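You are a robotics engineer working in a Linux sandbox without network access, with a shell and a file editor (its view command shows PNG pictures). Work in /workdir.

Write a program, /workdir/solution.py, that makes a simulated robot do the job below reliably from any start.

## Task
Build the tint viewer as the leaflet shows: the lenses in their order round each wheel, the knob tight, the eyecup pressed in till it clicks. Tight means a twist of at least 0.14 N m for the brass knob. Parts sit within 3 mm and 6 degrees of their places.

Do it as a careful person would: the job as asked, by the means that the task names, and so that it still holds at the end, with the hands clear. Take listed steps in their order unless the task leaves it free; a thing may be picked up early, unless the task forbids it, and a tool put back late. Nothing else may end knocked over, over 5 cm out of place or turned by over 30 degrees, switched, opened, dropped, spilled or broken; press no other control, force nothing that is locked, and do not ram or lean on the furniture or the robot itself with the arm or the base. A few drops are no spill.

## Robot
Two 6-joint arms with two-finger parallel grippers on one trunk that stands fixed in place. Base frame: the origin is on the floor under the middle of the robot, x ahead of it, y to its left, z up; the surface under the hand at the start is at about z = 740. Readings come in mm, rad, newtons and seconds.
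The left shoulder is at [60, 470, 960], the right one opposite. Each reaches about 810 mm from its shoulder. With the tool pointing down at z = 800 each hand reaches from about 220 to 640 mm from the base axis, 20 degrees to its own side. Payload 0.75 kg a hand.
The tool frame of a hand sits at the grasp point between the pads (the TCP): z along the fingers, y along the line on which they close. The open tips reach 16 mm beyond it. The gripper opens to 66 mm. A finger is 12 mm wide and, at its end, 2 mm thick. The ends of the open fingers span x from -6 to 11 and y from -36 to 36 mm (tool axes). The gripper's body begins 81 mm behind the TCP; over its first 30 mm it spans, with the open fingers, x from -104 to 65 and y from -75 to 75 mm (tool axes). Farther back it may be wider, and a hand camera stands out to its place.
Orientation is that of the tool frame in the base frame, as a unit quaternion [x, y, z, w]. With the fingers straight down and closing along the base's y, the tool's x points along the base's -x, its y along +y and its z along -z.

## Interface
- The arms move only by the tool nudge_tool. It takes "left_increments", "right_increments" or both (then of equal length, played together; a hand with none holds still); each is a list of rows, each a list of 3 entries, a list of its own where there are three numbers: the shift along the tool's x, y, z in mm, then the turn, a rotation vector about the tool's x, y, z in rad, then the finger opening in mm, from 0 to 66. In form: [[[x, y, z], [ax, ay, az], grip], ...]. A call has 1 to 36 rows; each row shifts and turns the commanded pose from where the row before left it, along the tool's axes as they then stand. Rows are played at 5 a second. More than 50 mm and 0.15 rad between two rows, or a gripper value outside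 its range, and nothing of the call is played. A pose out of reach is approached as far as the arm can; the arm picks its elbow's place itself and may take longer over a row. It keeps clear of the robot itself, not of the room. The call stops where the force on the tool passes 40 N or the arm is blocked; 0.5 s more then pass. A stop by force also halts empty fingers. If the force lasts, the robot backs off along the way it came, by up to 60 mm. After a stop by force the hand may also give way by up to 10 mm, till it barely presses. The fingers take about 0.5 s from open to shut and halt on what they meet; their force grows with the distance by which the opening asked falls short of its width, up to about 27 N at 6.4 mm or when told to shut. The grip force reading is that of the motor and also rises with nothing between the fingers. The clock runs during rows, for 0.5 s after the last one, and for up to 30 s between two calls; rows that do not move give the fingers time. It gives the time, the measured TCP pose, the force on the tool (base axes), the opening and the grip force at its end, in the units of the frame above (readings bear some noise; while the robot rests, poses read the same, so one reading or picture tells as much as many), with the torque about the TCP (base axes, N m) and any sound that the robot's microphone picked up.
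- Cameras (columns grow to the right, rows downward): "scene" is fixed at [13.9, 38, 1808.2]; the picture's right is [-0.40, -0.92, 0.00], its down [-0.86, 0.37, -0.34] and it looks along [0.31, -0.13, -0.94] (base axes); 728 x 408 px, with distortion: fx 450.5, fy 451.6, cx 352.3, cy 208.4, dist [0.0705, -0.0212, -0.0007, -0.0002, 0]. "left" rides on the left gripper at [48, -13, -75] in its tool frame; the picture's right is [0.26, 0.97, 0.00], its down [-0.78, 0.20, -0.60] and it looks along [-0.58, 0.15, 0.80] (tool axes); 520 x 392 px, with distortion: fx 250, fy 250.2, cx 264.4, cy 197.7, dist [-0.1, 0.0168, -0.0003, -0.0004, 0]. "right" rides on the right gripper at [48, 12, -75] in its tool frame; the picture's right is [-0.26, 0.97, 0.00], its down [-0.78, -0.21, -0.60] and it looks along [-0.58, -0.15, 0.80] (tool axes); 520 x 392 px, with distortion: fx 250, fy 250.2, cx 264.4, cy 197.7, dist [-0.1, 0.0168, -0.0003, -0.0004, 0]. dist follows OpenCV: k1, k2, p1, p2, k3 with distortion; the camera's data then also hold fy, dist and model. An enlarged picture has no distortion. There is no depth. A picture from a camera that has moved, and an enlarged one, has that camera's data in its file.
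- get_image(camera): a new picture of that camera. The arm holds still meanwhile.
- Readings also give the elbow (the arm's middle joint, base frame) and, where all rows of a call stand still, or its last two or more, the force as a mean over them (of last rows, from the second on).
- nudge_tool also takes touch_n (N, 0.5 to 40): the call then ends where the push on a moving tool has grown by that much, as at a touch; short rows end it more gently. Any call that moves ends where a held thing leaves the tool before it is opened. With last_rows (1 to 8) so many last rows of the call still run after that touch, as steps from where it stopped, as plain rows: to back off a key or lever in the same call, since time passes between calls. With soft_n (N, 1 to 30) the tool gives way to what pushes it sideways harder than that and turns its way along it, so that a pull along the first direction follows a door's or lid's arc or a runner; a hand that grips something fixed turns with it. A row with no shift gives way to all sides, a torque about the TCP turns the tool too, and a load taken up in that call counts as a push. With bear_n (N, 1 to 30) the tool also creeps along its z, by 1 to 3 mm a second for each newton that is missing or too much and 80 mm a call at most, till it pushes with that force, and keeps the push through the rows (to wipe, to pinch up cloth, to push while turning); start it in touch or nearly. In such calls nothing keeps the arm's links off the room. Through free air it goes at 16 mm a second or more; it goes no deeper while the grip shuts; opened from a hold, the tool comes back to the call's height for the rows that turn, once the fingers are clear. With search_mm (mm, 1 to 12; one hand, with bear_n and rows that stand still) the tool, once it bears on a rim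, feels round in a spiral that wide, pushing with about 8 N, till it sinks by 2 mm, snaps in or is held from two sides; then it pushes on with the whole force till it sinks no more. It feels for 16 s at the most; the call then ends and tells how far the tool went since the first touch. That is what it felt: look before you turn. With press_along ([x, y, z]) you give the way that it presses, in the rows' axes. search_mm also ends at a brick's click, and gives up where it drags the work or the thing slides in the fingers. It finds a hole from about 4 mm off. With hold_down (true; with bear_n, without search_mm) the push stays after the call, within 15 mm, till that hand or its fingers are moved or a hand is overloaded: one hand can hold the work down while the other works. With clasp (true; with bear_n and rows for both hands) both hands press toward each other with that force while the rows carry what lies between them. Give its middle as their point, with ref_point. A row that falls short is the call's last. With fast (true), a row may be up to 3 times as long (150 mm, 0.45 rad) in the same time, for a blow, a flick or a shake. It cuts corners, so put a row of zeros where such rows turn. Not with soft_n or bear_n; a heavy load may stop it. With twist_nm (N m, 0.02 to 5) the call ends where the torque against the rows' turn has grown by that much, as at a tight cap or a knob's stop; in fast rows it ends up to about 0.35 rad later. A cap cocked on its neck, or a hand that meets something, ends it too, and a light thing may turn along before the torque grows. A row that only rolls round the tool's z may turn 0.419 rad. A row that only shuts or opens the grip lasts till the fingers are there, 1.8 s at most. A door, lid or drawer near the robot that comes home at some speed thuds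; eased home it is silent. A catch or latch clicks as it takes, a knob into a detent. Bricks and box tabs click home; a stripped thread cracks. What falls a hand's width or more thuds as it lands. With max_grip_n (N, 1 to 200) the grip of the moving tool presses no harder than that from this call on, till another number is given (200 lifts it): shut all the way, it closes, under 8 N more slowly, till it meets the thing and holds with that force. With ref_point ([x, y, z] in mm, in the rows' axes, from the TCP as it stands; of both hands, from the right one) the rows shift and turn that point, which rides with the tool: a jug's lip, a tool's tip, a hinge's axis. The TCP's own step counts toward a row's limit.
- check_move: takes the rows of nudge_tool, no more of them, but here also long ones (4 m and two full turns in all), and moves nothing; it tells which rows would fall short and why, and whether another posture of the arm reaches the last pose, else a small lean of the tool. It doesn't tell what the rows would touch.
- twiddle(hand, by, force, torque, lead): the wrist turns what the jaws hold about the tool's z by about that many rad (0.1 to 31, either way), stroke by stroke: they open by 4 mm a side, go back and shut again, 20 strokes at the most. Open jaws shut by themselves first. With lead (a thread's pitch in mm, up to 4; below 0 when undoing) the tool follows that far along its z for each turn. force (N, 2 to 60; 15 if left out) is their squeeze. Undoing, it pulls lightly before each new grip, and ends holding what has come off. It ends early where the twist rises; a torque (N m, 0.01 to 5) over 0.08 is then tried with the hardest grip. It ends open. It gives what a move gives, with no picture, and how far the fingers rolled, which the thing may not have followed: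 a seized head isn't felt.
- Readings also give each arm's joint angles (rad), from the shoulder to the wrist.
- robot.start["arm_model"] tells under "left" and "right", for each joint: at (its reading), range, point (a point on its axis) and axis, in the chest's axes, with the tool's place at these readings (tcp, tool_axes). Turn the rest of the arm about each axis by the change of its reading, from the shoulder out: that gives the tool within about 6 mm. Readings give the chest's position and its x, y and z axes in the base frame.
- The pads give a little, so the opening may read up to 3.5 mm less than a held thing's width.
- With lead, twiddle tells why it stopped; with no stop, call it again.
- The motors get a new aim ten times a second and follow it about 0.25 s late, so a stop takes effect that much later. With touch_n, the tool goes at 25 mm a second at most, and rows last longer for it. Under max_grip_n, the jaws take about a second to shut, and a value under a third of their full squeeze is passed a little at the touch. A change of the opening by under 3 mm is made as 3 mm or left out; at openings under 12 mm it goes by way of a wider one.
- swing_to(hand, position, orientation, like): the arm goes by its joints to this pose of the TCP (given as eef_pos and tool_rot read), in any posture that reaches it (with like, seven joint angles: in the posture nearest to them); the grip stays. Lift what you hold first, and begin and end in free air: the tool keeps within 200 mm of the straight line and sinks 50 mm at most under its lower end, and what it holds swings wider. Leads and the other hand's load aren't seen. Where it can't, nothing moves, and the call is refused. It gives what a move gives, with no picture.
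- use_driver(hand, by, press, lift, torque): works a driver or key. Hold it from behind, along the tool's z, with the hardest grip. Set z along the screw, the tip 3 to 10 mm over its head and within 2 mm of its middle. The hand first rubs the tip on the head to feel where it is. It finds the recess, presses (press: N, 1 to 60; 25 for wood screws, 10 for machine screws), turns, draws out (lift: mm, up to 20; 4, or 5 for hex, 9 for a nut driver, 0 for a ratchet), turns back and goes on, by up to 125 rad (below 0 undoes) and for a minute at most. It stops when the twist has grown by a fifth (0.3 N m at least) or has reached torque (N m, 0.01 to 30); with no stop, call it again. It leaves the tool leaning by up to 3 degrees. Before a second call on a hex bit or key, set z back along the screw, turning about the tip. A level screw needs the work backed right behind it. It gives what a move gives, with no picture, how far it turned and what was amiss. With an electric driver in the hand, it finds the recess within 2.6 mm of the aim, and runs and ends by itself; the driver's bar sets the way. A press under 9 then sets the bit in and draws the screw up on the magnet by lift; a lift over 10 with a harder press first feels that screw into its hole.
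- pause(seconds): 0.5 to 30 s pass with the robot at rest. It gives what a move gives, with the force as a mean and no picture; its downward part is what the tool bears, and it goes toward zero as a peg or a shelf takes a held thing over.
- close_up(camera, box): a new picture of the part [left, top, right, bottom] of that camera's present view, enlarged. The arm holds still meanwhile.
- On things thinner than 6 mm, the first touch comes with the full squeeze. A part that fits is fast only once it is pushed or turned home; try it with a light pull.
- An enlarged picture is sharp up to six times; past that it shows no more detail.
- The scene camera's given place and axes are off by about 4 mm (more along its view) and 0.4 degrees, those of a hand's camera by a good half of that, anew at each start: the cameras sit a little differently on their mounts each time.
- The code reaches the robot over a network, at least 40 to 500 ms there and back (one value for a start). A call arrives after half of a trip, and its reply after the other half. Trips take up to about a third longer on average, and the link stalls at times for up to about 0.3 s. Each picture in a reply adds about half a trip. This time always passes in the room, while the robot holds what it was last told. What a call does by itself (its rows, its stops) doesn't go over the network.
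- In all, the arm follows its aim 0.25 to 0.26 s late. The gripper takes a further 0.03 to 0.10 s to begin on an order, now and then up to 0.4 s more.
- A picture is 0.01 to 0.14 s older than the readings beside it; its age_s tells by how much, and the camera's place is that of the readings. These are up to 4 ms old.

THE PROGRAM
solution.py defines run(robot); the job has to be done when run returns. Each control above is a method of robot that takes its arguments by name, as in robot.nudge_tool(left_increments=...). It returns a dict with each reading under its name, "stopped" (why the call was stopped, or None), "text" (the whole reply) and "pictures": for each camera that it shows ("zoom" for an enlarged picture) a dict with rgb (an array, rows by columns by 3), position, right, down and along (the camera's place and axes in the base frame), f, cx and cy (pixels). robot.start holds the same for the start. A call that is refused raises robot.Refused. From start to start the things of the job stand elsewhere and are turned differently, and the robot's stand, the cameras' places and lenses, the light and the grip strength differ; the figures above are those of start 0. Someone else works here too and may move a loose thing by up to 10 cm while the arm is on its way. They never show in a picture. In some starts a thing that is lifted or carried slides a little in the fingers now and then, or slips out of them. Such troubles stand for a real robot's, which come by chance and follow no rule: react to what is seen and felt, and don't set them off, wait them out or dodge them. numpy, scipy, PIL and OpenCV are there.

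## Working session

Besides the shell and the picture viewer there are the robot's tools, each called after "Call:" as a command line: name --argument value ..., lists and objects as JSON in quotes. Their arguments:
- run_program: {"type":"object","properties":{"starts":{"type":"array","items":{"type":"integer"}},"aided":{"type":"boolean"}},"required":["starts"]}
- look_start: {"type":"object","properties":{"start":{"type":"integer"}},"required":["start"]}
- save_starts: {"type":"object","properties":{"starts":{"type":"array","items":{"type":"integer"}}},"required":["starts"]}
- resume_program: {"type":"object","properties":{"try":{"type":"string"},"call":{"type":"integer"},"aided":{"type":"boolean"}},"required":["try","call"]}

Start 0 reads:
t: 0.0
left_eef_pos: [348.8, 47.2, 1008.4]
left_tool_rot: [0.002, 1.0, 0.006, -0.005]
left_ft_force: [-0.6, 0.7, -0.4]
left_torque: [-0.01, 0.0, 0.01]
left_finger_gap: 66.1
left_finger_force: 0.0
left_joint angles: [0.97, 0.593, 0.0, 0.867, 0.002, 1.698, 0.965]
left_elbow: [182.8, 291.0, 1175.1]
right_eef_pos: [359.1, -213.3, 1048.0]
right_tool_rot: [-0.001, 1.0, -0.006, -0.005]
right_ft_force: [0.4, 1.0, -1.2]
right_torque: [-0.02, -0.01, -0.03]
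right_finger_gap: 66.1
right_finger_force: 0.0
right_joint angles: [0.71, 0.127, 0.0, 1.45, -0.002, 1.581, 0.707]
right_elbow: [134.2, -407.1, 1250.1]
chest position: [0.1, -0.0, 960.1]
chest axes: [[1.0, 0.0, 0.0], [0.0, 1.0, 0.0], [0.0, 0.0, 1.0]]
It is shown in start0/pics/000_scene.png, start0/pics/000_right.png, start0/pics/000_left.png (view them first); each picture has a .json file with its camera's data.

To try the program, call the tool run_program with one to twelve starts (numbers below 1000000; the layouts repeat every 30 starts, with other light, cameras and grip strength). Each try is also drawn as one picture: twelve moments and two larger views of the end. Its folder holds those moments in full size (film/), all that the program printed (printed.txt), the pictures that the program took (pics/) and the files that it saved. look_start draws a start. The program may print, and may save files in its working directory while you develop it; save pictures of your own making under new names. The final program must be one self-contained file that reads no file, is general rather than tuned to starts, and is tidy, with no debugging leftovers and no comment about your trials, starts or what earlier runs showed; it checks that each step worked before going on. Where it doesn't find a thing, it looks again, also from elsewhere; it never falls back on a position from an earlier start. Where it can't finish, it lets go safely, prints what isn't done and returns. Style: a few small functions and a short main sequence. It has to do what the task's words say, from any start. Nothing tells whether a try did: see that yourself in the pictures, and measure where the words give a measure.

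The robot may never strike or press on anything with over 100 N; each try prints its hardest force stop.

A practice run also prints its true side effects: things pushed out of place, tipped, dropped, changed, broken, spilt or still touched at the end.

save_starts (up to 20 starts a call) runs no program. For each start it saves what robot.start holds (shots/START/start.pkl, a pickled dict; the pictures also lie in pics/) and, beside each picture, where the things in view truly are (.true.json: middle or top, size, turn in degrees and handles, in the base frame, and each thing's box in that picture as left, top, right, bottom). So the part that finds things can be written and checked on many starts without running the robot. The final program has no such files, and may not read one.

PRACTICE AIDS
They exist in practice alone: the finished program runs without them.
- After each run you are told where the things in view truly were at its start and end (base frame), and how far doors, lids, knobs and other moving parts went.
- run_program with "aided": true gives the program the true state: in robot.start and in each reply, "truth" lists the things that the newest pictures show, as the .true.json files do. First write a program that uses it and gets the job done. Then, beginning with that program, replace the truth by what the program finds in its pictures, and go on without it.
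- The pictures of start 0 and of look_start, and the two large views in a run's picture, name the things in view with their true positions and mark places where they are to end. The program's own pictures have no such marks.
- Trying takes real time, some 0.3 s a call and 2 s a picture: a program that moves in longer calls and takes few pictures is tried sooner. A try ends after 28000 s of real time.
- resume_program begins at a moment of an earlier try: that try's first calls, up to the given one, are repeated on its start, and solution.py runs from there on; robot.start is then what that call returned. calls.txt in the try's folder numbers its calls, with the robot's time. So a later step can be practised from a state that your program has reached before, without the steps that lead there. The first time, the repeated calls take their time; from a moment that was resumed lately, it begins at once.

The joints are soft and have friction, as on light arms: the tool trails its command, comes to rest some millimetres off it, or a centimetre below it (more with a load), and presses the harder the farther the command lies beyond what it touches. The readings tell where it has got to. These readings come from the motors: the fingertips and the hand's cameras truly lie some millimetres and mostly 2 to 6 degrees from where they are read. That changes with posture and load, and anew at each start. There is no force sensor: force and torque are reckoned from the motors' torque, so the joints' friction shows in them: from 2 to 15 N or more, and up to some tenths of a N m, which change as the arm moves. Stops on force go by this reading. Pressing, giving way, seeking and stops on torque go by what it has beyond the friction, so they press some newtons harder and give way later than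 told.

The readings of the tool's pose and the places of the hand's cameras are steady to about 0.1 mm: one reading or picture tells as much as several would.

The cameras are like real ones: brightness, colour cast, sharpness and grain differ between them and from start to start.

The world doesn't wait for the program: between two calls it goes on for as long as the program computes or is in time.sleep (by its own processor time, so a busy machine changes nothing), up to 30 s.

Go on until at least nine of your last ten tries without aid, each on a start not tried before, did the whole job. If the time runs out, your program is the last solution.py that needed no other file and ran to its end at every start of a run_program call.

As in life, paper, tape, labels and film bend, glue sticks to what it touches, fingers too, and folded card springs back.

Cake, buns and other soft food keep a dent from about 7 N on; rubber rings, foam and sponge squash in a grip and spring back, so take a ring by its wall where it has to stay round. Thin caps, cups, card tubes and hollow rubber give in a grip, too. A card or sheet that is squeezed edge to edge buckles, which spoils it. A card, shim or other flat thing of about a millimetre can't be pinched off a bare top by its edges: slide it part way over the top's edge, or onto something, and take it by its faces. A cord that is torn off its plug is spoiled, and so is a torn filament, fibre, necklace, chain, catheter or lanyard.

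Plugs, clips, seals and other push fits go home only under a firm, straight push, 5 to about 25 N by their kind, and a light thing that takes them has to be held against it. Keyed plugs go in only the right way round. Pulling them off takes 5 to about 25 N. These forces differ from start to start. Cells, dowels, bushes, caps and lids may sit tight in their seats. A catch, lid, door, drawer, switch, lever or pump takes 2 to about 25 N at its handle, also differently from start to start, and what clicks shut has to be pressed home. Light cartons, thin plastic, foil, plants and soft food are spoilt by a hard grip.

```bash
cd /workdir; ls -laR . | head -50; cat start0/pics/*.json; nproc; python3 -c "import cv2, scipy, numpy; print(cv2.__version__, scipy.__version__, numpy.__version__)"
```

```text
.:
total 16
drwxr-xr-x  4 agent agent 4096 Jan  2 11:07 .
drwxr-xr-x 22 root  root  4096 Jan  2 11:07 ..
drwxr-xr-x  2 agent agent 4096 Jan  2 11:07 pics
drwxr-xr-x  3 agent agent 4096 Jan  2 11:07 start0

./pics:
total 8
drwxr-xr-x 2 agent agent 4096 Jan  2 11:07 .
drwxr-xr-x 4 agent agent 4096 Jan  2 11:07 ..

./start0:
total 12
drwxr-xr-x 3 agent agent 4096 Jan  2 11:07 .
drwxr-xr-x 4 agent agent 4096 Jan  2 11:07 ..
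drwxr-xr-x 2 agent agent 4096 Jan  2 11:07 pics

./start0/pics:
total 1088
drwxr-xr-x 2 agent agent   4096 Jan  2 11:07 .
drwxr-xr-x 3 agent agent   4096 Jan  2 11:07 ..
-rw-r--r-- 1 agent agent    271 Jan  1  1970 000_left.json
-rw-r--r-- 1 agent agent 305790 Jan  1  1970 000_left.png
-rw-r--r-- 1 agent agent    276 Jan  1  1970 000_right.json
-rw-r--r-- 1 agent agent 332032 Jan  1  1970 000_right.png
-rw-r--r-- 1 agent agent    274 Jan  1  1970 000_scene.json
-rw-r--r-- 1 agent agent 449625 Jan  1  1970 000_scene.png
{"position": [301.9, 33.1, 1083.2], "right": [-0.253, 0.9674, 0.0165], "down": [0.7829, 0.1947, 0.5909], "along": [0.5683, 0.1625, -0.8066], "f": 250.0, "cx": 264.4, "cy": 197.7, "fy": 250.2, "dist": [-0.1, 0.0168, -0.0003, -0.0004, 0], "model": "radial", "age_s": 0.125}{"position": [311.7, -199.4, 1123.9], "right": [0.2523, 0.9676, -0.0132], "down": [0.7835, -0.1962, 0.5896], "along": [0.5679, -0.1591, -0.8076], "f": 250.0, "cx": 264.4, "cy": 197.7, "fy": 250.2, "dist": [-0.1, 0.0168, -0.0003, -0.0004, 0], "model": "radial", "age_s": 0.108}{"position": [13.9, 38.0, 1808.2], "right": [-0.3979, -0.9174, 0.0], "down": [-0.8633, 0.3744, -0.3384], "along": [0.3104, -0.1346, -0.941], "f": 450.5, "cx": 352.3, "cy": 208.4, "fy": 451.6, "dist": [0.0705, -0.0212, -0.0007, -0.0002, 0], "model": "radial", "age_s": 0.128}2
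4.12.0 1.16.1 2.3.5
```

View /workdir/start0/pics/000_scene.png

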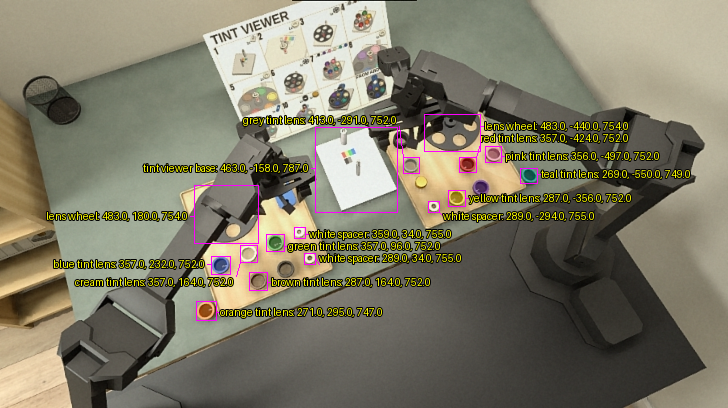

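View /workdir/start0/pics/000_right.png

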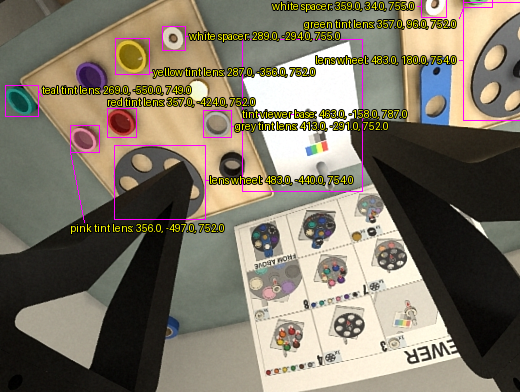

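View /workdir/start0/pics/000_left.png

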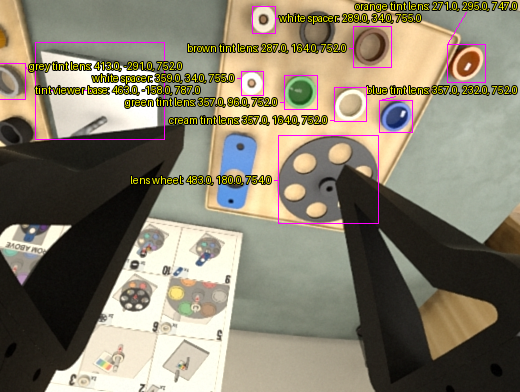

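Call:
save_starts --starts '[0,1,2,3,4,5,6,7,8,9,10,11,12,13,14,15,16,17,18,19]'

```text
shots/0: start.pkl, pics/000_scene.true.json, pics/000_right.true.json, pics/000_left.true.json
shots/1: start.pkl, pics/000_scene.true.json, pics/000_right.true.json, pics/000_left.true.json
shots/2: start.pkl, pics/000_scene.true.json, pics/000_right.true.json, pics/000_left.true.json
shots/3: start.pkl, pics/000_scene.true.json, pics/000_right.true.json, pics/000_left.true.json
shots/4: start.pkl, pics/000_scene.true.json, pics/000_right.true.json, pics/000_left.true.json
shots/5: start.pkl, pics/000_scene.true.json, pics/000_right.true.json, pics/000_left.true.json
shots/6: start.pkl, pics/000_scene.true.json, pics/000_right.true.json, pics/000_left.true.json
shots/7: start.pkl, pics/000_scene.true.json, pics/000_right.true.json, pics/000_left.true.json
shots/8: start.pkl, pics/000_scene.true.json, pics/000_right.true.json, pics/000_left.true.json
shots/9: start.pkl, pics/000_scene.true.json, pics/000_right.true.json, pics/000_left.true.json
shots/10: start.pkl, pics/000_scene.true.json, pics/000_right.true.json, pics/000_left.true.json
shots/11: start.pkl, pics/000_scene.true.json, pics/000_right.true.json, pics/000_left.true.json
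shots/12: start.pkl, pics/000_scene.true.json, pics/000_right.true.json, pics/000_left.true.json
shots/13: start.pkl, pics/000_scene.true.json, pics/000_right.true.json, pics/000_left.true.json
shots/14: start.pkl, pics/000_scene.true.json, pics/000_right.true.json, pics/000_left.true.json
shots/15: start.pkl, pics/000_scene.true.json, pics/000_right.true.json, pics/000_left.true.json
shots/16: start.pkl, pics/000_scene.true.json, pics/000_right.true.json, pics/000_left.true.json
shots/17: start.pkl, pics/000_scene.true.json, pics/000_right.true.json, pics/000_left.true.json
shots/18: start.pkl, pics/000_scene.true.json, pics/000_right.true.json, pics/000_left.true.json
shots/19: start.pkl, pics/000_scene.true.json, pics/000_right.true.json, pics/000_left.true.json
```

```bash
cd /workdir; cat > solution.py <<'EOF'
import numpy as np, pickle
from PIL import Image
def run(robot):
    print(robot.start.keys())
    print(robot.start.get('text'))
    print(robot.start['arm_model'])
    for i,b in enumerate([[195,0,400,135],[200,20,300,80],[290,0,400,70],[215,60,315,130],[300,50,400,120],[300,115,420,220]]):
        r=robot.close_up(camera='scene',box=b)
        print(r['text'])
        print({k:(v if k!='rgb' else v.shape) for k,v in r['pictures']['zoom'].items()})
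    for b in [[230,185,520,392],[230,200,370,310],[330,185,470,300],[250,290,390,392]]:
        r=robot.close_up(camera='right',box=b)
        print(r['text'])
        print({k:(v if k!='rgb' else v.shape) for k,v in r['pictures']['zoom'].items()})
    r=robot.nudge_tool(left_increments=[[[0,0,0],[0,0,0],66]])
    print(r)
EOF
```

```text
(no output)
```

Call:
run_program --starts '[0]' --aided true

```text
start 0: the program ran to its end; ended at 3 s after 11 calls; force stops 0; side effects: none; picture: runs/002_start0/film.png
truly, at the start (base frame, mm): tint viewer base middle [463.0, -158.0, 787.0], turned -91.0 degrees; white spacer middle [289.0, 34.0, 755.0], turned -90.0 degrees; white spacer middle [359.0, 34.0, 755.0], turned -90.0 degrees; white spacer middle [289.0, -294.0, 755.0], turned -90.0 degrees; lens wheel middle [483.0, 180.0, 754.0], turned -90.0 degrees; red tint lens middle [357.0, -424.0, 752.0], turned -90.0 degrees; orange tint lens middle [271.0, 295.0, 747.0], turned -6.0 degrees; yellow tint lens middle [287.0, -356.0, 752.0], turned -90.0 degrees; green tint lens middle [357.0, 96.0, 752.0], turned -90.0 degrees; brown tint lens middle [287.0, 164.0, 752.0], turned -90.0 degrees; grey tint lens middle [413.0, -291.0, 752.0], turned -158.0 degrees; lens wheel middle [483.0, -440.0, 754.0], turned -90.0 degrees; blue tint lens middle [357.0, 232.0, 752.0], turned -90.0 degrees; teal tint lens middle [269.0, -550.0, 749.0], turned 10.0 degrees; cream tint lens middle [357.0, 164.0, 752.0], turned -90.0 degrees; pink tint lens middle [356.0, -497.0, 752.0], turned -91.0 degrees
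truly, at the end (base frame, mm): tint viewer base middle [463.0, -158.0, 787.0], turned -91.0 degrees; white spacer middle [289.0, 34.0, 755.0], turned -90.0 degrees; white spacer middle [359.0, 34.0, 755.0], turned -90.0 degrees; white spacer middle [289.0, -294.0, 755.0], turned -90.0 degrees; lens wheel middle [483.0, 180.0, 754.0], turned -90.0 degrees; red tint lens middle [357.0, -424.0, 752.0], turned -90.0 degrees; orange tint lens middle [271.0, 295.0, 747.0], turned -6.0 degrees; yellow tint lens middle [287.0, -356.0, 752.0], turned -90.0 degrees; green tint lens middle [357.0, 96.0, 752.0], turned -90.0 degrees; brown tint lens middle [287.0, 164.0, 752.0], turned -90.0 degrees; grey tint lens middle [413.0, -291.0, 752.0], turned -158.0 degrees; lens wheel middle [483.0, -440.0, 754.0], turned -90.0 degrees; blue tint lens middle [357.0, 232.0, 752.0], turned -90.0 degrees; teal tint lens middle [269.0, -550.0, 749.0], turned 10.0 degrees; cream tint lens middle [357.0, 164.0, 752.0], turned -90.0 degrees; pink tint lens middle [356.0, -497.0, 752.0], turned -91.0 degrees
t joints allow a turn about the tool's z of": [4.014, -2.094], 'chest position': [0.1, -0.0, 960.1], 'chest axes': [[1.0, 0.0, 0.0], [0.0, 1.0, 0.0], [0.0, 0.0, 1.0]], 'truth': [{'name': 'tint viewer base', 'centre': [463.0, -158.0, 787.0], 'size': [150.0, 190.0, 95.0], 'yaw': -91.0, 'tilt': 0, 'foot_top_z': [740.0, 835.0]}, {'name': 'white spacer', 'centre': [289.0, 34.0, 755.0], 'size': [26.0, 26.0, 8.0], 'yaw': -90.0, 'tilt': 0, 'foot_top_z': [751.0, 759.0]}, {'name': 'white spacer', 'centre': [359.0, 34.0, 755.0], 'size': [26.0, 26.0, 8.0], 'yaw': -90.0, 'tilt': 0, 'foot_top_z': [751.0, 759.0]}, {'name': 'white spacer', 'centre': [289.0, -294.0, 755.0], 'size': [26.0, 26.0, 8.0], 'yaw':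 -90.0, 'tilt': 0, 'foot_top_z': [751.0, 759.0]}, {'name': 'lens wheel', 'centre': [483.0, 180.0, 754.0], 'size': [160.0, 160.0, 18.0], 'yaw': -90.0, 'tilt': 0, 'foot_top_z': [745.0, 763.0]}, {'name': 'red tint lens', 'centre': [357.0, -424.0, 752.0], 'size': [40.0, 40.0, 14.0], 'yaw': -90.0, 'tilt': 0, 'foot_top_z': [745.0, 759.0]}, {'name': 'orange tint lens', 'centre': [271.0, 295.0, 747.0], 'size': [40.0, 40.0, 14.0], 'yaw': -6.0, 'tilt': 0, 'foot_top_z': [740.0, 754.0]}, {'name': 'yellow tint lens', 'centre': [287.0, -356.0, 752.0], 'size': [40.0, 40.0, 14.0], 'yaw': -90.0, 'tilt': 0, 'foot_top_z': [745.0, 759.0]}, {'name': 'green tint lens', 'centre': [357.0, 96.0, 752.0], 'size': [40.0, 40.0, 14.0], 'yaw': -90.0, 'tilt': 0, 'foot_top_z': [745.0, 759.0]}, {'name': 'brown tint lens', 'centre': [287.0, 164.0, 752.0], 'size': [40.0, 40.0, 14.0], 'yaw': -90.0, 'tilt': 0, 'foot_top_z': [745.0, 759.0]}, {'name': 'grey tint lens', 'centre': [413.0, -291.0, 752.0], 'size': [40.0, 40.0, 14.0], 'yaw': -158.0, 'tilt': 0, 'foot_top_z': [745.0, 759.0]}, {'name': 'lens wheel', 'centre': [483.0, -440.0, 754.0], 'size': [160.0, 160.0, 18.0], 'yaw': -90.0, 'tilt': 0, 'foot_top_z': [745.0, 763.0]}, {'name': 'blue tint lens', 'centre': [357.0, 232.0, 752.0], 'size': [40.0, 40.0, 14.0], 'yaw': -90.0, 'tilt': 0, 'foot_top_z': [745.0, 759.0]}, {'name': 'teal tint lens', 'centre': [269.0, -550.0, 749.0], 'size': [40.0, 40.0, 14.0], 'yaw': 10.0, 'tilt': 9, 'foot_top_z': [739.0, 760.0]}, {'name': 'cream tint lens', 'centre': [357.0, 164.0, 752.0], 'size': [40.0, 40.0, 14.0], 'yaw': -90.0, 'tilt': 0, 'foot_top_z': [745.0, 759.0]}, {'name': 'pink tint lens', 'centre': [356.0, -497.0, 752.0], 'size': [40.0, 40.0, 14.0], 'yaw': -91.0, 'tilt': 0, 'foot_top_z': [745.0, 759.0]}], 'pictures': {}}
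```

```bash
cd /workdir; ls -R runs/002_start0; head -c 7000 runs/002_start0/printed.txt; cat runs/002_start0/calls.txt
```

```text
runs/002_start0:
calls.txt
film
film.png
pics
printed.txt
solution.py

runs/002_start0/film:
00_0s.png
01_0s.png
02_0s.png
03_0s.png
04_0s.png
05_0s.png
06_3s.png
07_3s.png
08_3s.png
09_3s.png
10_3s.png
11_3s.png

runs/002_start0/pics:
000_left.json
000_left.png
000_right.json
000_right.png
000_scene.json
000_scene.png
001_zoom.json
001_zoom.png
002_zoom.json
002_zoom.png
003_zoom.json
003_zoom.png
004_zoom.json
004_zoom.png
005_zoom.json
005_zoom.png
006_zoom.json
006_zoom.png
007_zoom.json
007_zoom.png
008_zoom.json
008_zoom.png
009_zoom.json
009_zoom.png
010_zoom.json
010_zoom.png
dict_keys(['stopped', 'text', 't', 'left_eef_pos', 'left_tool_rot', 'left_ft_force', 'left_torque', 'left_finger_gap', 'left_finger_force', 'left_joint angles', 'left_elbow', 'right_eef_pos', 'right_tool_rot', 'right_ft_force', 'right_torque', 'right_finger_gap', 'right_finger_force', 'right_joint angles', 'right_elbow', 'chest position', 'chest axes', 'truth', 'pictures', 'arm_model'])
t: 0.0
left_eef_pos: [348.8, 47.2, 1008.4]
left_tool_rot: [0.002, 1.0, 0.006, -0.005]
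left_ft_force: [-0.6, 0.7, -0.4]
left_torque: [-0.01, 0.0, 0.01]
left_finger_gap: 66.1
left_finger_force: 0.0
left_joint angles: [0.97, 0.593, 0.0, 0.867, 0.002, 1.698, 0.965]
left_elbow: [182.8, 291.0, 1175.1]
right_eef_pos: [359.1, -213.3, 1048.0]
right_tool_rot: [-0.001, 1.0, -0.006, -0.005]
right_ft_force: [0.4, 1.0, -1.2]
right_torque: [-0.02, -0.01, -0.03]
right_finger_gap: 66.1
right_finger_force: 0.0
right_joint angles: [0.71, 0.127, 0.0, 1.45, -0.002, 1.581, 0.707]
right_elbow: [134.2, -407.1, 1250.1]
chest position: [0.1, -0.0, 960.1]
chest axes: [[1.0, 0.0, 0.0], [0.0, 1.0, 0.0], [0.0, 0.0, 1.0]]
{'left': {'at': [0.97075, 0.59359, 0.0, 0.86743, 0.00192, 1.69751, 0.96587], 'range': [[-3.05433, 3.05433], [-1.81514, 1.22173], [0.0, 0.0], [0.03491, 3.10669], [-3.05433, 3.05433], [-1.8326, 2.19911], [-3.05433, 3.05433]], 'point': [[60.0, 470.0, -48.1], [60.0, 470.0, 0.0], [60.0, 470.0, 0.0], [182.6, 290.8, 215.4], [294.9, 126.7, 237.3], [351.0, 44.7, 248.2], [349.8, 46.0, 143.5]], 'axis': [[0.0, 0.0, -1.0], [0.8253, 0.5647, 0.0], [0.0, 0.0, 0.0], [0.8253, 0.5647, 0.0], [-0.5613, 0.8203, -0.1096], [0.8254, 0.5645, -0.0019], [0.0111, -0.0129, 0.9999]], 'slides': [False, False, False, False, False, False, False], 'tcp': [348.9, 47.2, 48.5], 'tool_axes': [[-0.9999, 0.0042, 0.0104], [0.0043, 0.9999, 0.0128], [-0.0103, 0.0129, -0.9999]]}, 'right': {'at': [0.70983, 0.12758, 0.0, 1.45002, -0.00105, 1.5804, 0.70633], 'range': [[-3.05433, 3.05433], [-1.81514, 1.22173], [0.0, 0.0], [0.03491, 3.10669], [-3.05433, 3.05433], [-1.8326, 2.19911], [-3.05433, 3.05433]], 'point': [[60.0, -470.0, -48.0], [60.0, -470.0, 0.0], [60.0, -470.0, 0.0], [133.8, -406.6, 290.0], [285.5, -276.3, 288.6], [361.3, -211.1, 287.9], [360.1, -212.4, 183.2]], 'axis': [[0.0, 0.0, 1.0], [-0.6516, 0.7585,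 0.0], [0.0, 0.0, 0.0], [-0.6516, 0.7585, 0.0], [0.7585, 0.6516, -0.0068], [-0.6516, 0.7585, -0.001], [-0.0118, -0.0115, -0.9999]], 'slides': [False, False, False, False, False, False, False], 'tcp': [359.0, -213.4, 88.2], 'tool_axes': [[-0.9999, -0.0026, 0.011], [-0.0027, 0.9999, -0.0115], [-0.011, -0.0115, -0.9999]]}}
3.09 times; it has an f, cx and cy of its own
{'position': array([  13.9,   38. , 1808.2]), 'right': array([-0.3979, -0.9174,  0.    ]), 'down': array([-0.8633,  0.3744, -0.3384]), 'along': array([ 0.3104, -0.1346, -0.941 ]), 'f': 1392.5, 'cx': 531.1, 'cy': 632.5, 'age_s': 0.128, 'rgb': (409, 728, 3)}
6.92 times; it has an f, cx and cy of its own
{'position': array([  13.9,   38. , 1808.2]), 'right': array([-0.3979, -0.9174,  0.    ]), 'down': array([-0.8633,  0.3744, -0.3384]), 'along': array([ 0.3104, -0.1346, -0.941 ]), 'f': 3116.5, 'cx': 1062.4, 'cy': 1283.0, 'age_s': 0.138, 'rgb': (409, 728, 3)}
6.04 times; it has an f, cx and cy of its own
{'position': array([  13.9,   38. , 1808.2]), 'right': array([-0.3979, -0.9174,  0.    ]), 'down': array([-0.8633,  0.3744, -0.3384]), 'along': array([ 0.3104, -0.1346, -0.941 ]), 'f': 2719.1, 'cx': 407.6, 'cy': 1235.2, 'age_s': 0.115, 'rgb': (409, 728, 3)}
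5.90 times; it has an f, cx and cy of its own
{'position': array([  13.9,   38. , 1808.2]), 'right': array([-0.3979, -0.9174,  0.    ]), 'down': array([-0.8633,  0.3744, -0.3384]), 'along': array([ 0.3104, -0.1346, -0.941 ]), 'f': 2656.4, 'cx': 874.5, 'cy': 865.4, 'age_s': 0.125, 'rgb': (409, 728, 3)}
5.94 times; it has an f, cx and cy of its own
{'position': array([  13.9,   38. , 1808.2]), 'right': array([-0.3979, -0.9174,  0.    ]), 'down': array([-0.8633,  0.3744, -0.3384]), 'along': array([ 0.3104, -0.1346, -0.941 ]), 'f': 2678.0, 'cx': 377.5, 'cy': 930.9, 'age_s': 0.125, 'rgb': (409, 728, 3)}
3.91 times; it has an f, cx and cy of its own
{'position': array([  13.9,   38. , 1808.2]), 'right': array([-0.3979, -0.9174,  0.    ]), 'down': array([-0.8633,  0.3744, -0.3384]), 'along': array([ 0.3104, -0.1346, -0.941 ]), 'f': 1763.5, 'cx': 333.9, 'cy': 363.3, 'age_s': 0.135, 'rgb': (409, 728, 3)}
1.55 times; it has an f, cx and cy of its own
{'position': array([ 311.8, -199.4, 1123.9]), 'right': array([ 0.2522,  0.9676, -0.0132]), 'down': array([ 0.7835, -0.1962,  0.5896]), 'along': array([ 0.5679, -0.1591, -0.8076]), 'f': 388.6, 'cx': 56.9, 'cy': 30.7, 'age_s': 0.125, 'rgb': (392, 520, 3)}
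3.42 times; it has an f, cx and cy of its own
{'position': array([ 311.8, -199.4, 1123.9]), 'right': array([ 0.2522,  0.9676, -0.0132]), 'down': array([ 0.7835, -0.1962,  0.5896]), 'along': array([ 0.5679, -0.1591, -0.8076]), 'f': 855.0, 'cx': 132.0, 'cy': -7.9, 'age_s': 0.135, 'rgb': (392, 520, 3)}
3.13 times; it has an f, cx and cy of its own
{'position': array([ 311.8, -199.4, 1123.9]), 'right': array([ 0.2522,  0.9676, -0.0132]), 'down': array([ 0.7835, -0.1962,  0.5896]), 'along': array([ 0.5679, -0.1591, -0.8076]), 'f': 781.5, 'cx': -194.6, 'cy': 42.2, 'age_s': 0.111, 'rgb': (392, 520, 3)}
3.29 times; it has an f, cx and cy of its own
{'position': array([ 311.8, -199.4, 1123.9]), 'right': array([ 0.2522,  0.9676, -0.0132]), 'down': array([ 0.7835, -0.1962,  0.5896]), 'along': array([ 0.5679, -0.1591, -0.8076]), 'f': 823.4, 'cx': 58.6, 'cy': -308.3, 'age_s': 0.111, 'rgb': (392, 520, 3)}
{'stopped': None, 'text': "t: 2.9\nleft_eef_pos: [348.6, 47.5, 1008.7]\nleft_tool_rot: [0.002, 1.0, 0.007, -0.006]\nleft_ft_force: [-2.4, 3.1, -0.9]\nleft_mean force: [-2.11, 3.2, -1.61]\nleft_torque: [-0.11, -0.03, -0.03]\nleft_finger_gap: 66.1\nleft_finger_force: 0.0\nleft_joint angles: [0.97, 0.593, 0.0, 0.866, 0.002, 1.7, 0.965]\nleft_elbow: [182.8, 291.0, 1175.1]\nright_eef_pos: [359.1, -213.3, 1048.0]\nright_tool_rot: [-0.001, 1.0, -0.006, -0.005]\nright_ft_force: [0.0, -0.7, -0.7]\nright_mean force: [0.06, -0.39, -0.34]\nright_torque: [0.04, 0.0, 0.0]\nright_finger_gap: 66.1\nright_finger_force: 0.1\nright_joint angles: [0.71, 0.127, 0.0, 1.45, -0.002, 1.581, 0.707]\nright_elbow: [134.2, -407.1, 1250.1]\nleft joints allow a turn about the tool's z of: [4.014, -2.094]\nchest position: [0.1, -0.0, 960.1]\nchest axes: [[1.0, 0.0, 0.0], [0.0, 1.0, 0.0], [0.0, 0.0, 1.0]]", 't': 2.9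, 'left_eef_pos': [348.6, 47.5, 1008.7], 'left_tool_rot': [0.002, 1.0, 0.007, -0.006], 'left_ft_force': [-2.4, 3.1, -0.9], 'left_mean force': [-2.11, 3.2, -1.61], 'left_torque': [-0.11, -0.03, -0.03], 'left_finger_gap': 66.1, 'left_finger_force': 0.0, 'left_joint angles': [0.97, 0.593, 0.0, 0.866, 0.002, 1.7, 0.965], 'left_elbow': [182.8, 291.0, 1175.1], 'right_eef_pos': [359.1, -213.3, 1048.0], 'right_tool_rot': [-0.001, 1.0, -0.006, -0.005], 'right_ft_force': [0.0, -0.7, -01 0.1 s close_up
2 0.3 s close_up
3 0.5 s close_up
4 0.7 s close_up
5 0.9 s close_up
6 1.1 s close_up
7 1.4 s close_up
8 1.6 s close_up
9 1.8 s close_up
10 2.0 s close_up
11 2.9 s nudge_tool
```

View /workdir/runs/002_start0/film.png

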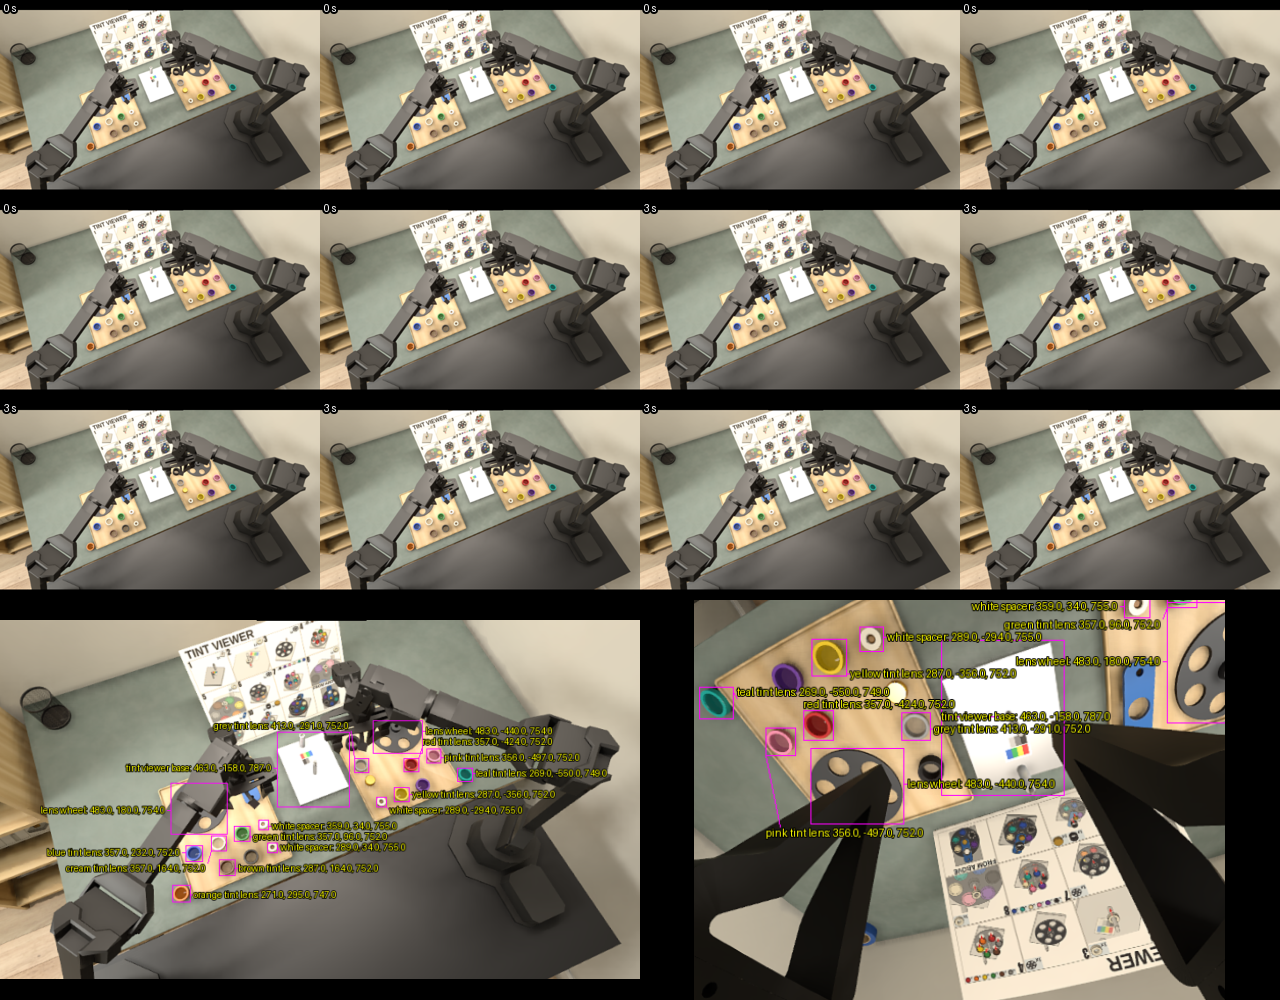

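```bash
cd /workdir; mkdir -p v; python3 -c "
import cv2, numpy as np
p='runs/002_start0/pics/%03d_zoom.png'
a=[cv2.imread(p%i) for i in range(1,7)]
cv2.imwrite('v/a.png',np.vstack([np.hstack(a[0:2]),np.hstack(a[2:4]),np.hstack(a[4:6])]))
a=[cv2.imread(p%i)[::-1,::-1] for i in range(7,11)]
cv2.imwrite('v/b.png',cv2.resize(np.vstack([np.hstack(a[0:2]),np.hstack(a[2:4])]),None,fx=1.4,fy=1.4,interpolation=cv2.INTER_CUBIC))
"
```

```text
(no output)
```

View /workdir/v/a.png

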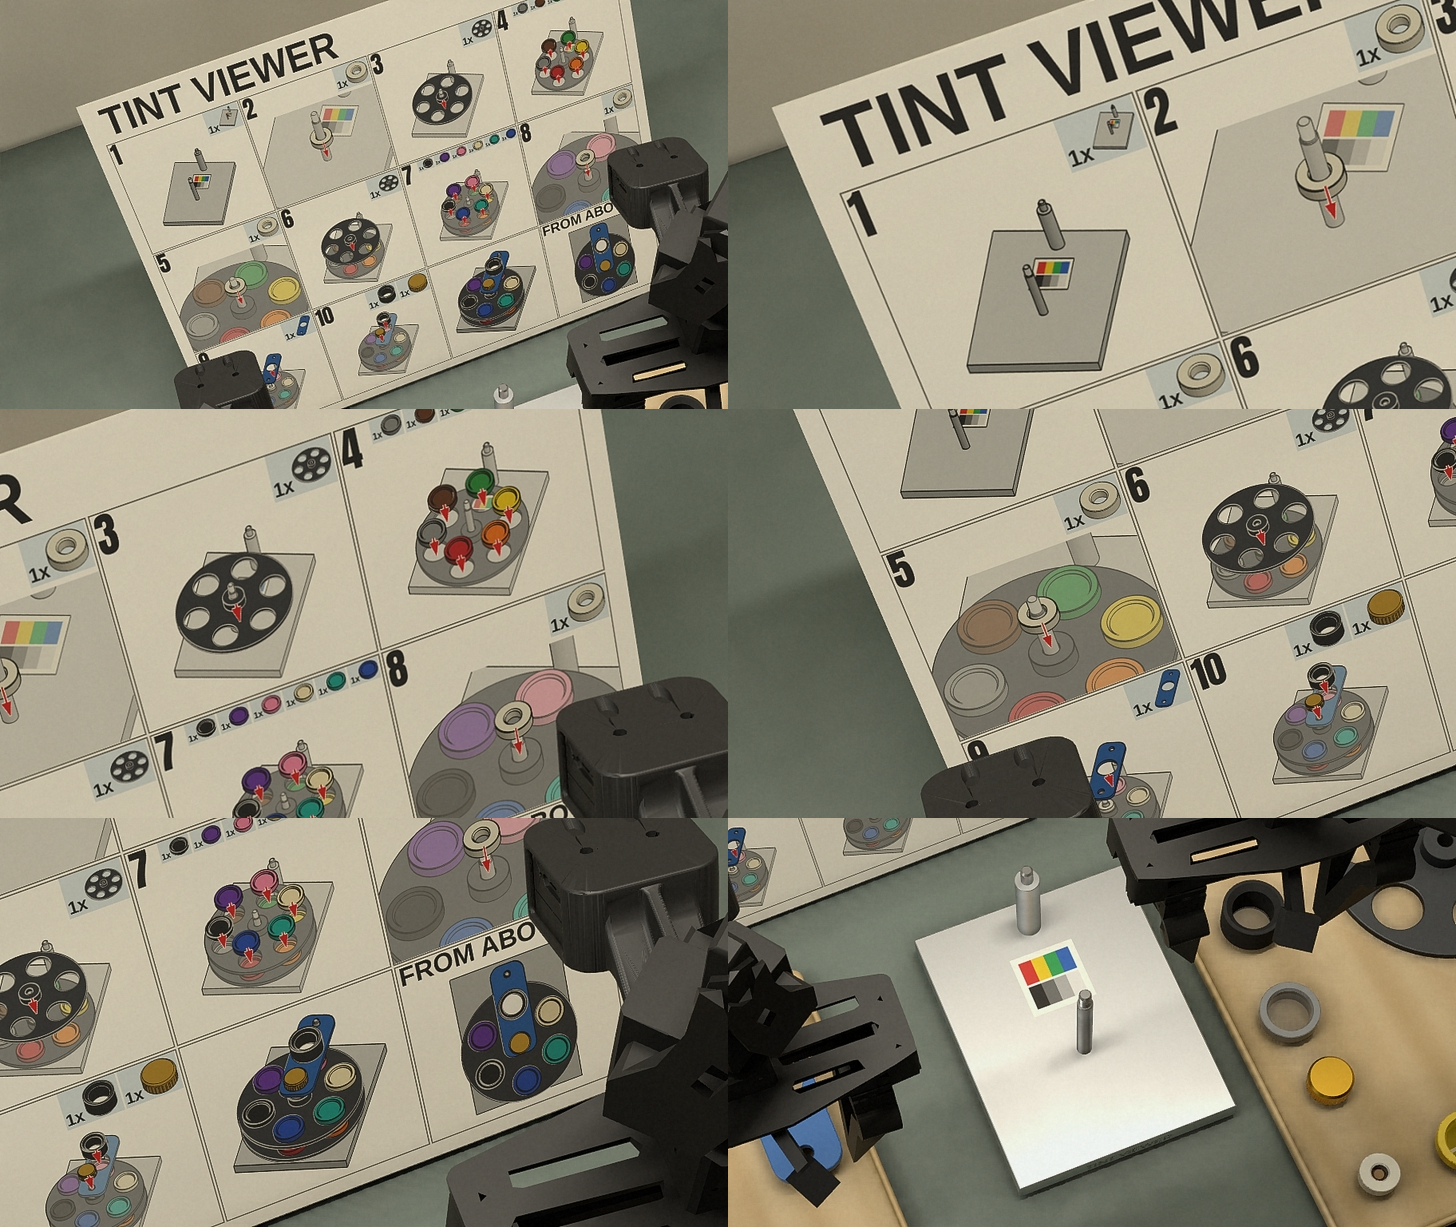

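View /workdir/v/b.png

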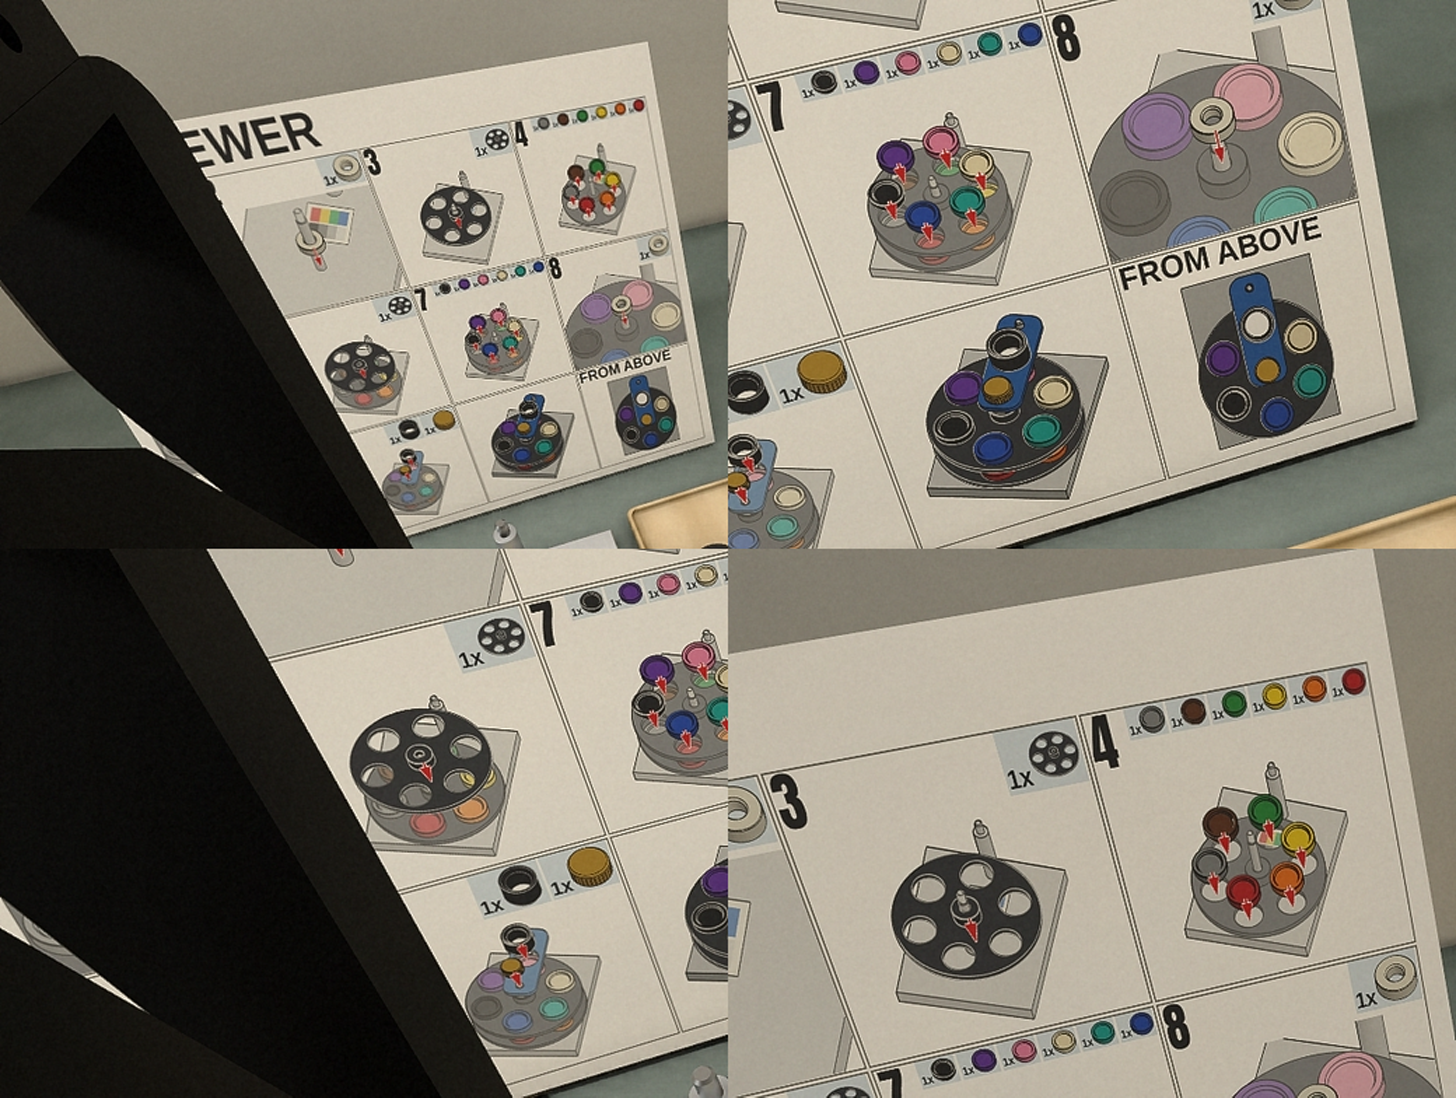

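```bash
cd /workdir; ls shots/1 shots/1/pics; python3 -c "
import cv2, numpy as np, pickle
S=[pickle.load(open(f'shots/{i}/start.pkl','rb')) for i in range(20)]
im=[s['pictures']['scene']['rgb'][:,:,::-1] for s in S]
print([i.shape for i in im])
for k in range(0,20,6):
    a=(im+im)[k:k+6]
    a=[cv2.resize(x,(728,408)) for x in a]
    cv2.imwrite(f'v/s{k}.png',np.vstack([np.hstack(a[0:2]),np.hstack(a[2:4]),np.hstack(a[4:6])]))
for s in S:
    p=s['pictures']['scene']; print(s['left_eef_pos'],s['right_eef_pos'],p['position'],p['along'],p['right'],p['f'], s['chest position'])
print({k:v for k,v in S[1]['pictures']['left'].items() if k!='rgb'})
"; cat shots/1/pics/000_scene.true.json
```

```text
shots/1:
pics
start.pkl

shots/1/pics:
000_left.json
000_left.png
000_left.true.json
000_right.json
000_right.png
000_right.true.json
000_scene.json
000_scene.png
000_scene.true.json
[(408, 728, 3), (408, 728, 3), (408, 728, 3), (408, 728, 3), (408, 728, 3), (408, 728, 3), (408, 728, 3), (408, 728, 3), (408, 728, 3), (408, 728, 3), (408, 728, 3), (408, 728, 3), (408, 728, 3), (408, 728, 3), (408, 728, 3), (408, 728, 3), (408, 728, 3), (408, 728, 3), (408, 728, 3), (408, 728, 3)]
[348.8, 47.2, 1008.4] [359.1, -213.3, 1048.0] [  13.9   38.  1808.2] [ 0.3104 -0.1346 -0.941 ] [-0.3979 -0.9174  0.    ] 450.5 [0.1, -0.0, 960.1]
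[352.5, 223.9, 1068.9] [335.5, -104.2, 982.4] [ -25.3  730.7 1858. ] [ 0.2802 -0.5405 -0.7933] [-0.8878 -0.4602  0.    ] 546.1 [-0.1, -0.1, 960.2]
[298.8, 189.4, 1078.3] [333.0, -115.0, 1041.0] [ -53.6  872.  1746.8] [ 0.3147 -0.6288 -0.7111] [-0.8942 -0.4476  0.    ] 546.1 [-0.0, 0.1, 960.0]
[386.4, 156.9, 984.7] [328.7, -127.1, 984.1] [ 197.1  714.8 1927.2] [ 0.1409 -0.5354 -0.8327] [-0.9671 -0.2545  0.    ] 546.1 [-0.1, -0.1, 960.0]
[328.6, 128.0, 984.9] [327.9, -127.7, 983.7] [ 202.1  739.2 1914.7] [ 0.1397 -0.5455 -0.8264] [-0.9687 -0.2481  0.    ] 546.1 [-0.0, -0.0, 960.2]
[362.5, 206.5, 1008.2] [333.8, -110.9, 990.4] [-152.8 1031.3 2082.9] [ 0.3002 -0.5944 -0.7461] [-0.8926 -0.4508  0.    ] 546.1 [0.1, 0.1, 960.0]
[330.8, 321.4, 1011.3] [350.1, -35.4, 982.4] [-347.3 1100.8 2109.3] [ 0.3827 -0.5746 -0.7235] [-0.8323 -0.5543  0.    ] 546.1 [-0.1, -0.1, 960.0]
[333.3, 113.9, 1005.5] [331.6, -119.5, 1053.1] [ 161.5  717.3 1408.5] [ 0.2987 -0.7326 -0.6116] [-0.926  -0.3775  0.    ] 433.1 [0.1, -0.2, 960.0]
[258.8, 129.7, 1077.7] [321.8, -143.8, 1033.2] [ 254.7  737.1 1402.7] [ 0.179  -0.7754 -0.6056] [-0.9744 -0.2249  0.    ] 449.7 [-0.2, -0.0, 960.1]
[438.9, 356.1, 1011.1] [351.6, -7.2, 954.0] [ 123.   867.4 1466.1] [ 0.2028 -0.7164 -0.6676] [-0.9622 -0.2724  0.    ] 419.1 [0.1, 0.1, 960.0]
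[402.1, 232.7, 979.2] [346.7, -61.8, 1003.5] [  54.6   63.1 1817.9] [ 0.2972 -0.0929 -0.9503] [-0.2984 -0.9545  0.    ] 437.3 [-0.0, 0.2, 959.9]
[309.4, 171.0, 1080.4] [347.8, -53.5, 1016.8] [ 117.8  765.  1515.6] [ 0.2556 -0.6662 -0.7006] [-0.9337 -0.3582  0.    ] 430.3 [-0.0, -0.1, 960.2]
[312.9, 164.6, 1066.2] [322.5, -143.1, 1011.6] [ 277.8  458.7 1672.6] [ 0.1256 -0.4677 -0.8749] [-0.9658 -0.2594  0.    ] 459.3 [0.0, 0.1, 960.0]
[371.7, 187.3, 984.2] [272.6, -94.5, 1072.6] [ 336.1  799.6 1475.2] [ 0.0931 -0.7295 -0.6776] [-0.992  -0.1266  0.    ] 378.7 [-0.1, -0.0, 960.0]
[351.1, 226.8, 1047.1] [333.2, -113.4, 1012.7] [  -2.6 -582.  1629.9] [ 0.3507  0.53   -0.7721] [ 0.8339 -0.5519  0.    ] 420.8 [-0.0, 0.0, 960.1]
[319.2, 151.2, 1011.5] [328.2, -128.8, 1016.1] [-343.8  830.  2196.8] [ 0.4086 -0.4809 -0.7757] [-0.7621 -0.6475  0.    ] 546.1 [-0.0, 0.0, 960.0]
[373.1, 239.7, 1027.9] [337.4, -100.0, 1026.2] [  97.2 -431.4 1714.5] [ 0.3378  0.4402 -0.832 ] [ 0.7933 -0.6088  0.    ] 427.8 [-0.0, 0.1, 960.1]
[321.5, 145.7, 1032.1] [337.2, -99.9, 1013.7] [ 154.5 1069.7 1621.4] [ 0.2043 -0.7597 -0.6174] [-0.9657 -0.2597  0.    ] 546.1 [0.1, -0.1, 960.1]
[340.0, 90.4, 1022.9] [258.9, -128.2, 1094.2] [ 280.4 -699.6 1653.5] [ 0.1865  0.5336 -0.8249] [ 0.944 -0.33   0.   ] 371.4 [0.0, 0.1, 960.0]
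[309.0, 171.2, 1104.2] [342.9, -81.3, 1027.5] [ -28.8  757.  1834.7] [ 0.3198 -0.5749 -0.7531] [-0.8739 -0.4861  0.    ] 546.1 [-0.1, 0.2, 960.0]
{'position': array([ 305.7,  209.7, 1143.6]), 'right': array([-0.2529,  0.9674,  0.0125]), 'down': array([0.7829, 0.1971, 0.5901]), 'along': array([ 0.5685,  0.1591, -0.8072]), 'f': 250.0, 'cx': 264.4, 'cy': 197.7, 'fy': 250.2, 'dist': array([-0.1   ,  0.0168, -0.0003, -0.0004,  0.    ]), 'model': 'radial', 'age_s': 0.113}
{"time_s": 0.0, "things": [{"name": "tint viewer base", "centre": [460.0, -31.0, 787.0], "size": [150.0, 190.0, 95.0], "yaw": 82.0, "tilt": 0, "foot_top_z": [740.0, 835.0], "box": [283, 169, 368, 218]}, {"name": "white spacer", "centre": [339.0, 134.0, 755.0], "size": [26.0, 26.0, 8.0], "yaw": -90.0, "tilt": 0, "foot_top_z": [751.0, 759.0]}, {"name": "white spacer", "centre": [409.0, 134.0, 755.0], "size": [26.0, 26.0, 8.0], "yaw": -90.0, "tilt": 0, "foot_top_z": [751.0, 759.0], "box": [301, 243, 312, 254]}, {"name": "white spacer", "centre": [339.0, -194.0, 755.0], "size": [26.0, 26.0, 8.0], "yaw": -90.0, "tilt": 0, "foot_top_z": [751.0, 759.0], "box": [385, 164, 395, 173]}, {"name": "lens wheel", "centre": [533.0, 280.0, 754.0], "size": [160.0, 160.0, 18.0], "yaw": -90.0, "tilt": 0, "foot_top_z": [745.0, 763.0], "box": [193, 247, 263, 308]}, {"name": "red tint lens", "centre": [407.0, -324.0, 752.0], "size": [40.0, 40.0, 14.0], "yaw": -90.0, "tilt": 0, "foot_top_z": [745.0, 759.0], "box": [382, 123, 395, 136]}, {"name": "orange tint lens", "centre": [337.0, 332.0, 752.0], "size": [40.0, 40.0, 14.0], "yaw": -90.0, "tilt": 0, "foot_top_z": [745.0, 759.0], "box": [279, 320, 298, 339]}, {"name": "yellow tint lens", "centre": [337.0, -256.0, 752.0], "size": [40.0, 40.0, 14.0], "yaw": -90.0, "tilt": 0, "foot_top_z":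 [745.0, 759.0], "box": [394, 147, 408, 160]}, {"name": "green tint lens", "centre": [407.0, 196.0, 752.0], "size": [40.0, 40.0, 14.0], "yaw": -90.0, "tilt": 0, "foot_top_z": [745.0, 759.0], "box": [285, 260, 302, 277]}, {"name": "brown tint lens", "centre": [337.0, 264.0, 752.0], "size": [40.0, 40.0, 14.0], "yaw": -90.0, "tilt": 0, "foot_top_z": [745.0, 759.0], "box": [296, 295, 313, 313]}, {"name": "grey tint lens", "centre": [407.0, -392.0, 752.0], "size": [40.0, 40.0, 14.0], "yaw": -90.0, "tilt": 0, "foot_top_z": [745.0, 759.0], "box": [391, 109, 403, 121]}, {"name": "lens wheel", "centre": [533.0, -340.0, 754.0], "size": [160.0, 160.0, 18.0], "yaw": -90.0, "tilt": 0, "foot_top_z": [745.0, 763.0], "box": [325, 95, 378, 134]}, {"name": "blue tint lens", "centre": [407.0, 332.0, 752.0], "size": [40.0, 40.0, 14.0], "yaw": -90.0, "tilt": 0, "foot_top_z": [745.0, 759.0], "box": [252, 307, 270, 326]}, {"name": "teal tint lens", "centre": [337.0, -392.0, 752.0], "size": [40.0, 40.0, 14.0], "yaw": -90.0, "tilt": 0, "foot_top_z": [745.0, 759.0], "box": [413, 117, 428, 129]}, {"name": "cream tint lens", "centre": [407.0, 264.0, 752.0], "size": [40.0, 40.0, 14.0], "yaw": -90.0, "tilt": 0, "foot_top_z": [745.0, 759.0], "box": [269, 283, 287, 300]}, {"name": "pink tint lens", "centre": [406.0, -217.0, 752.0], "size": [40.0, 40.0, 14.0], "yaw": -12.0, "tilt": 0, "foot_top_z": [745.0, 759.0], "box": [364, 148, 379, 161]}]}
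```

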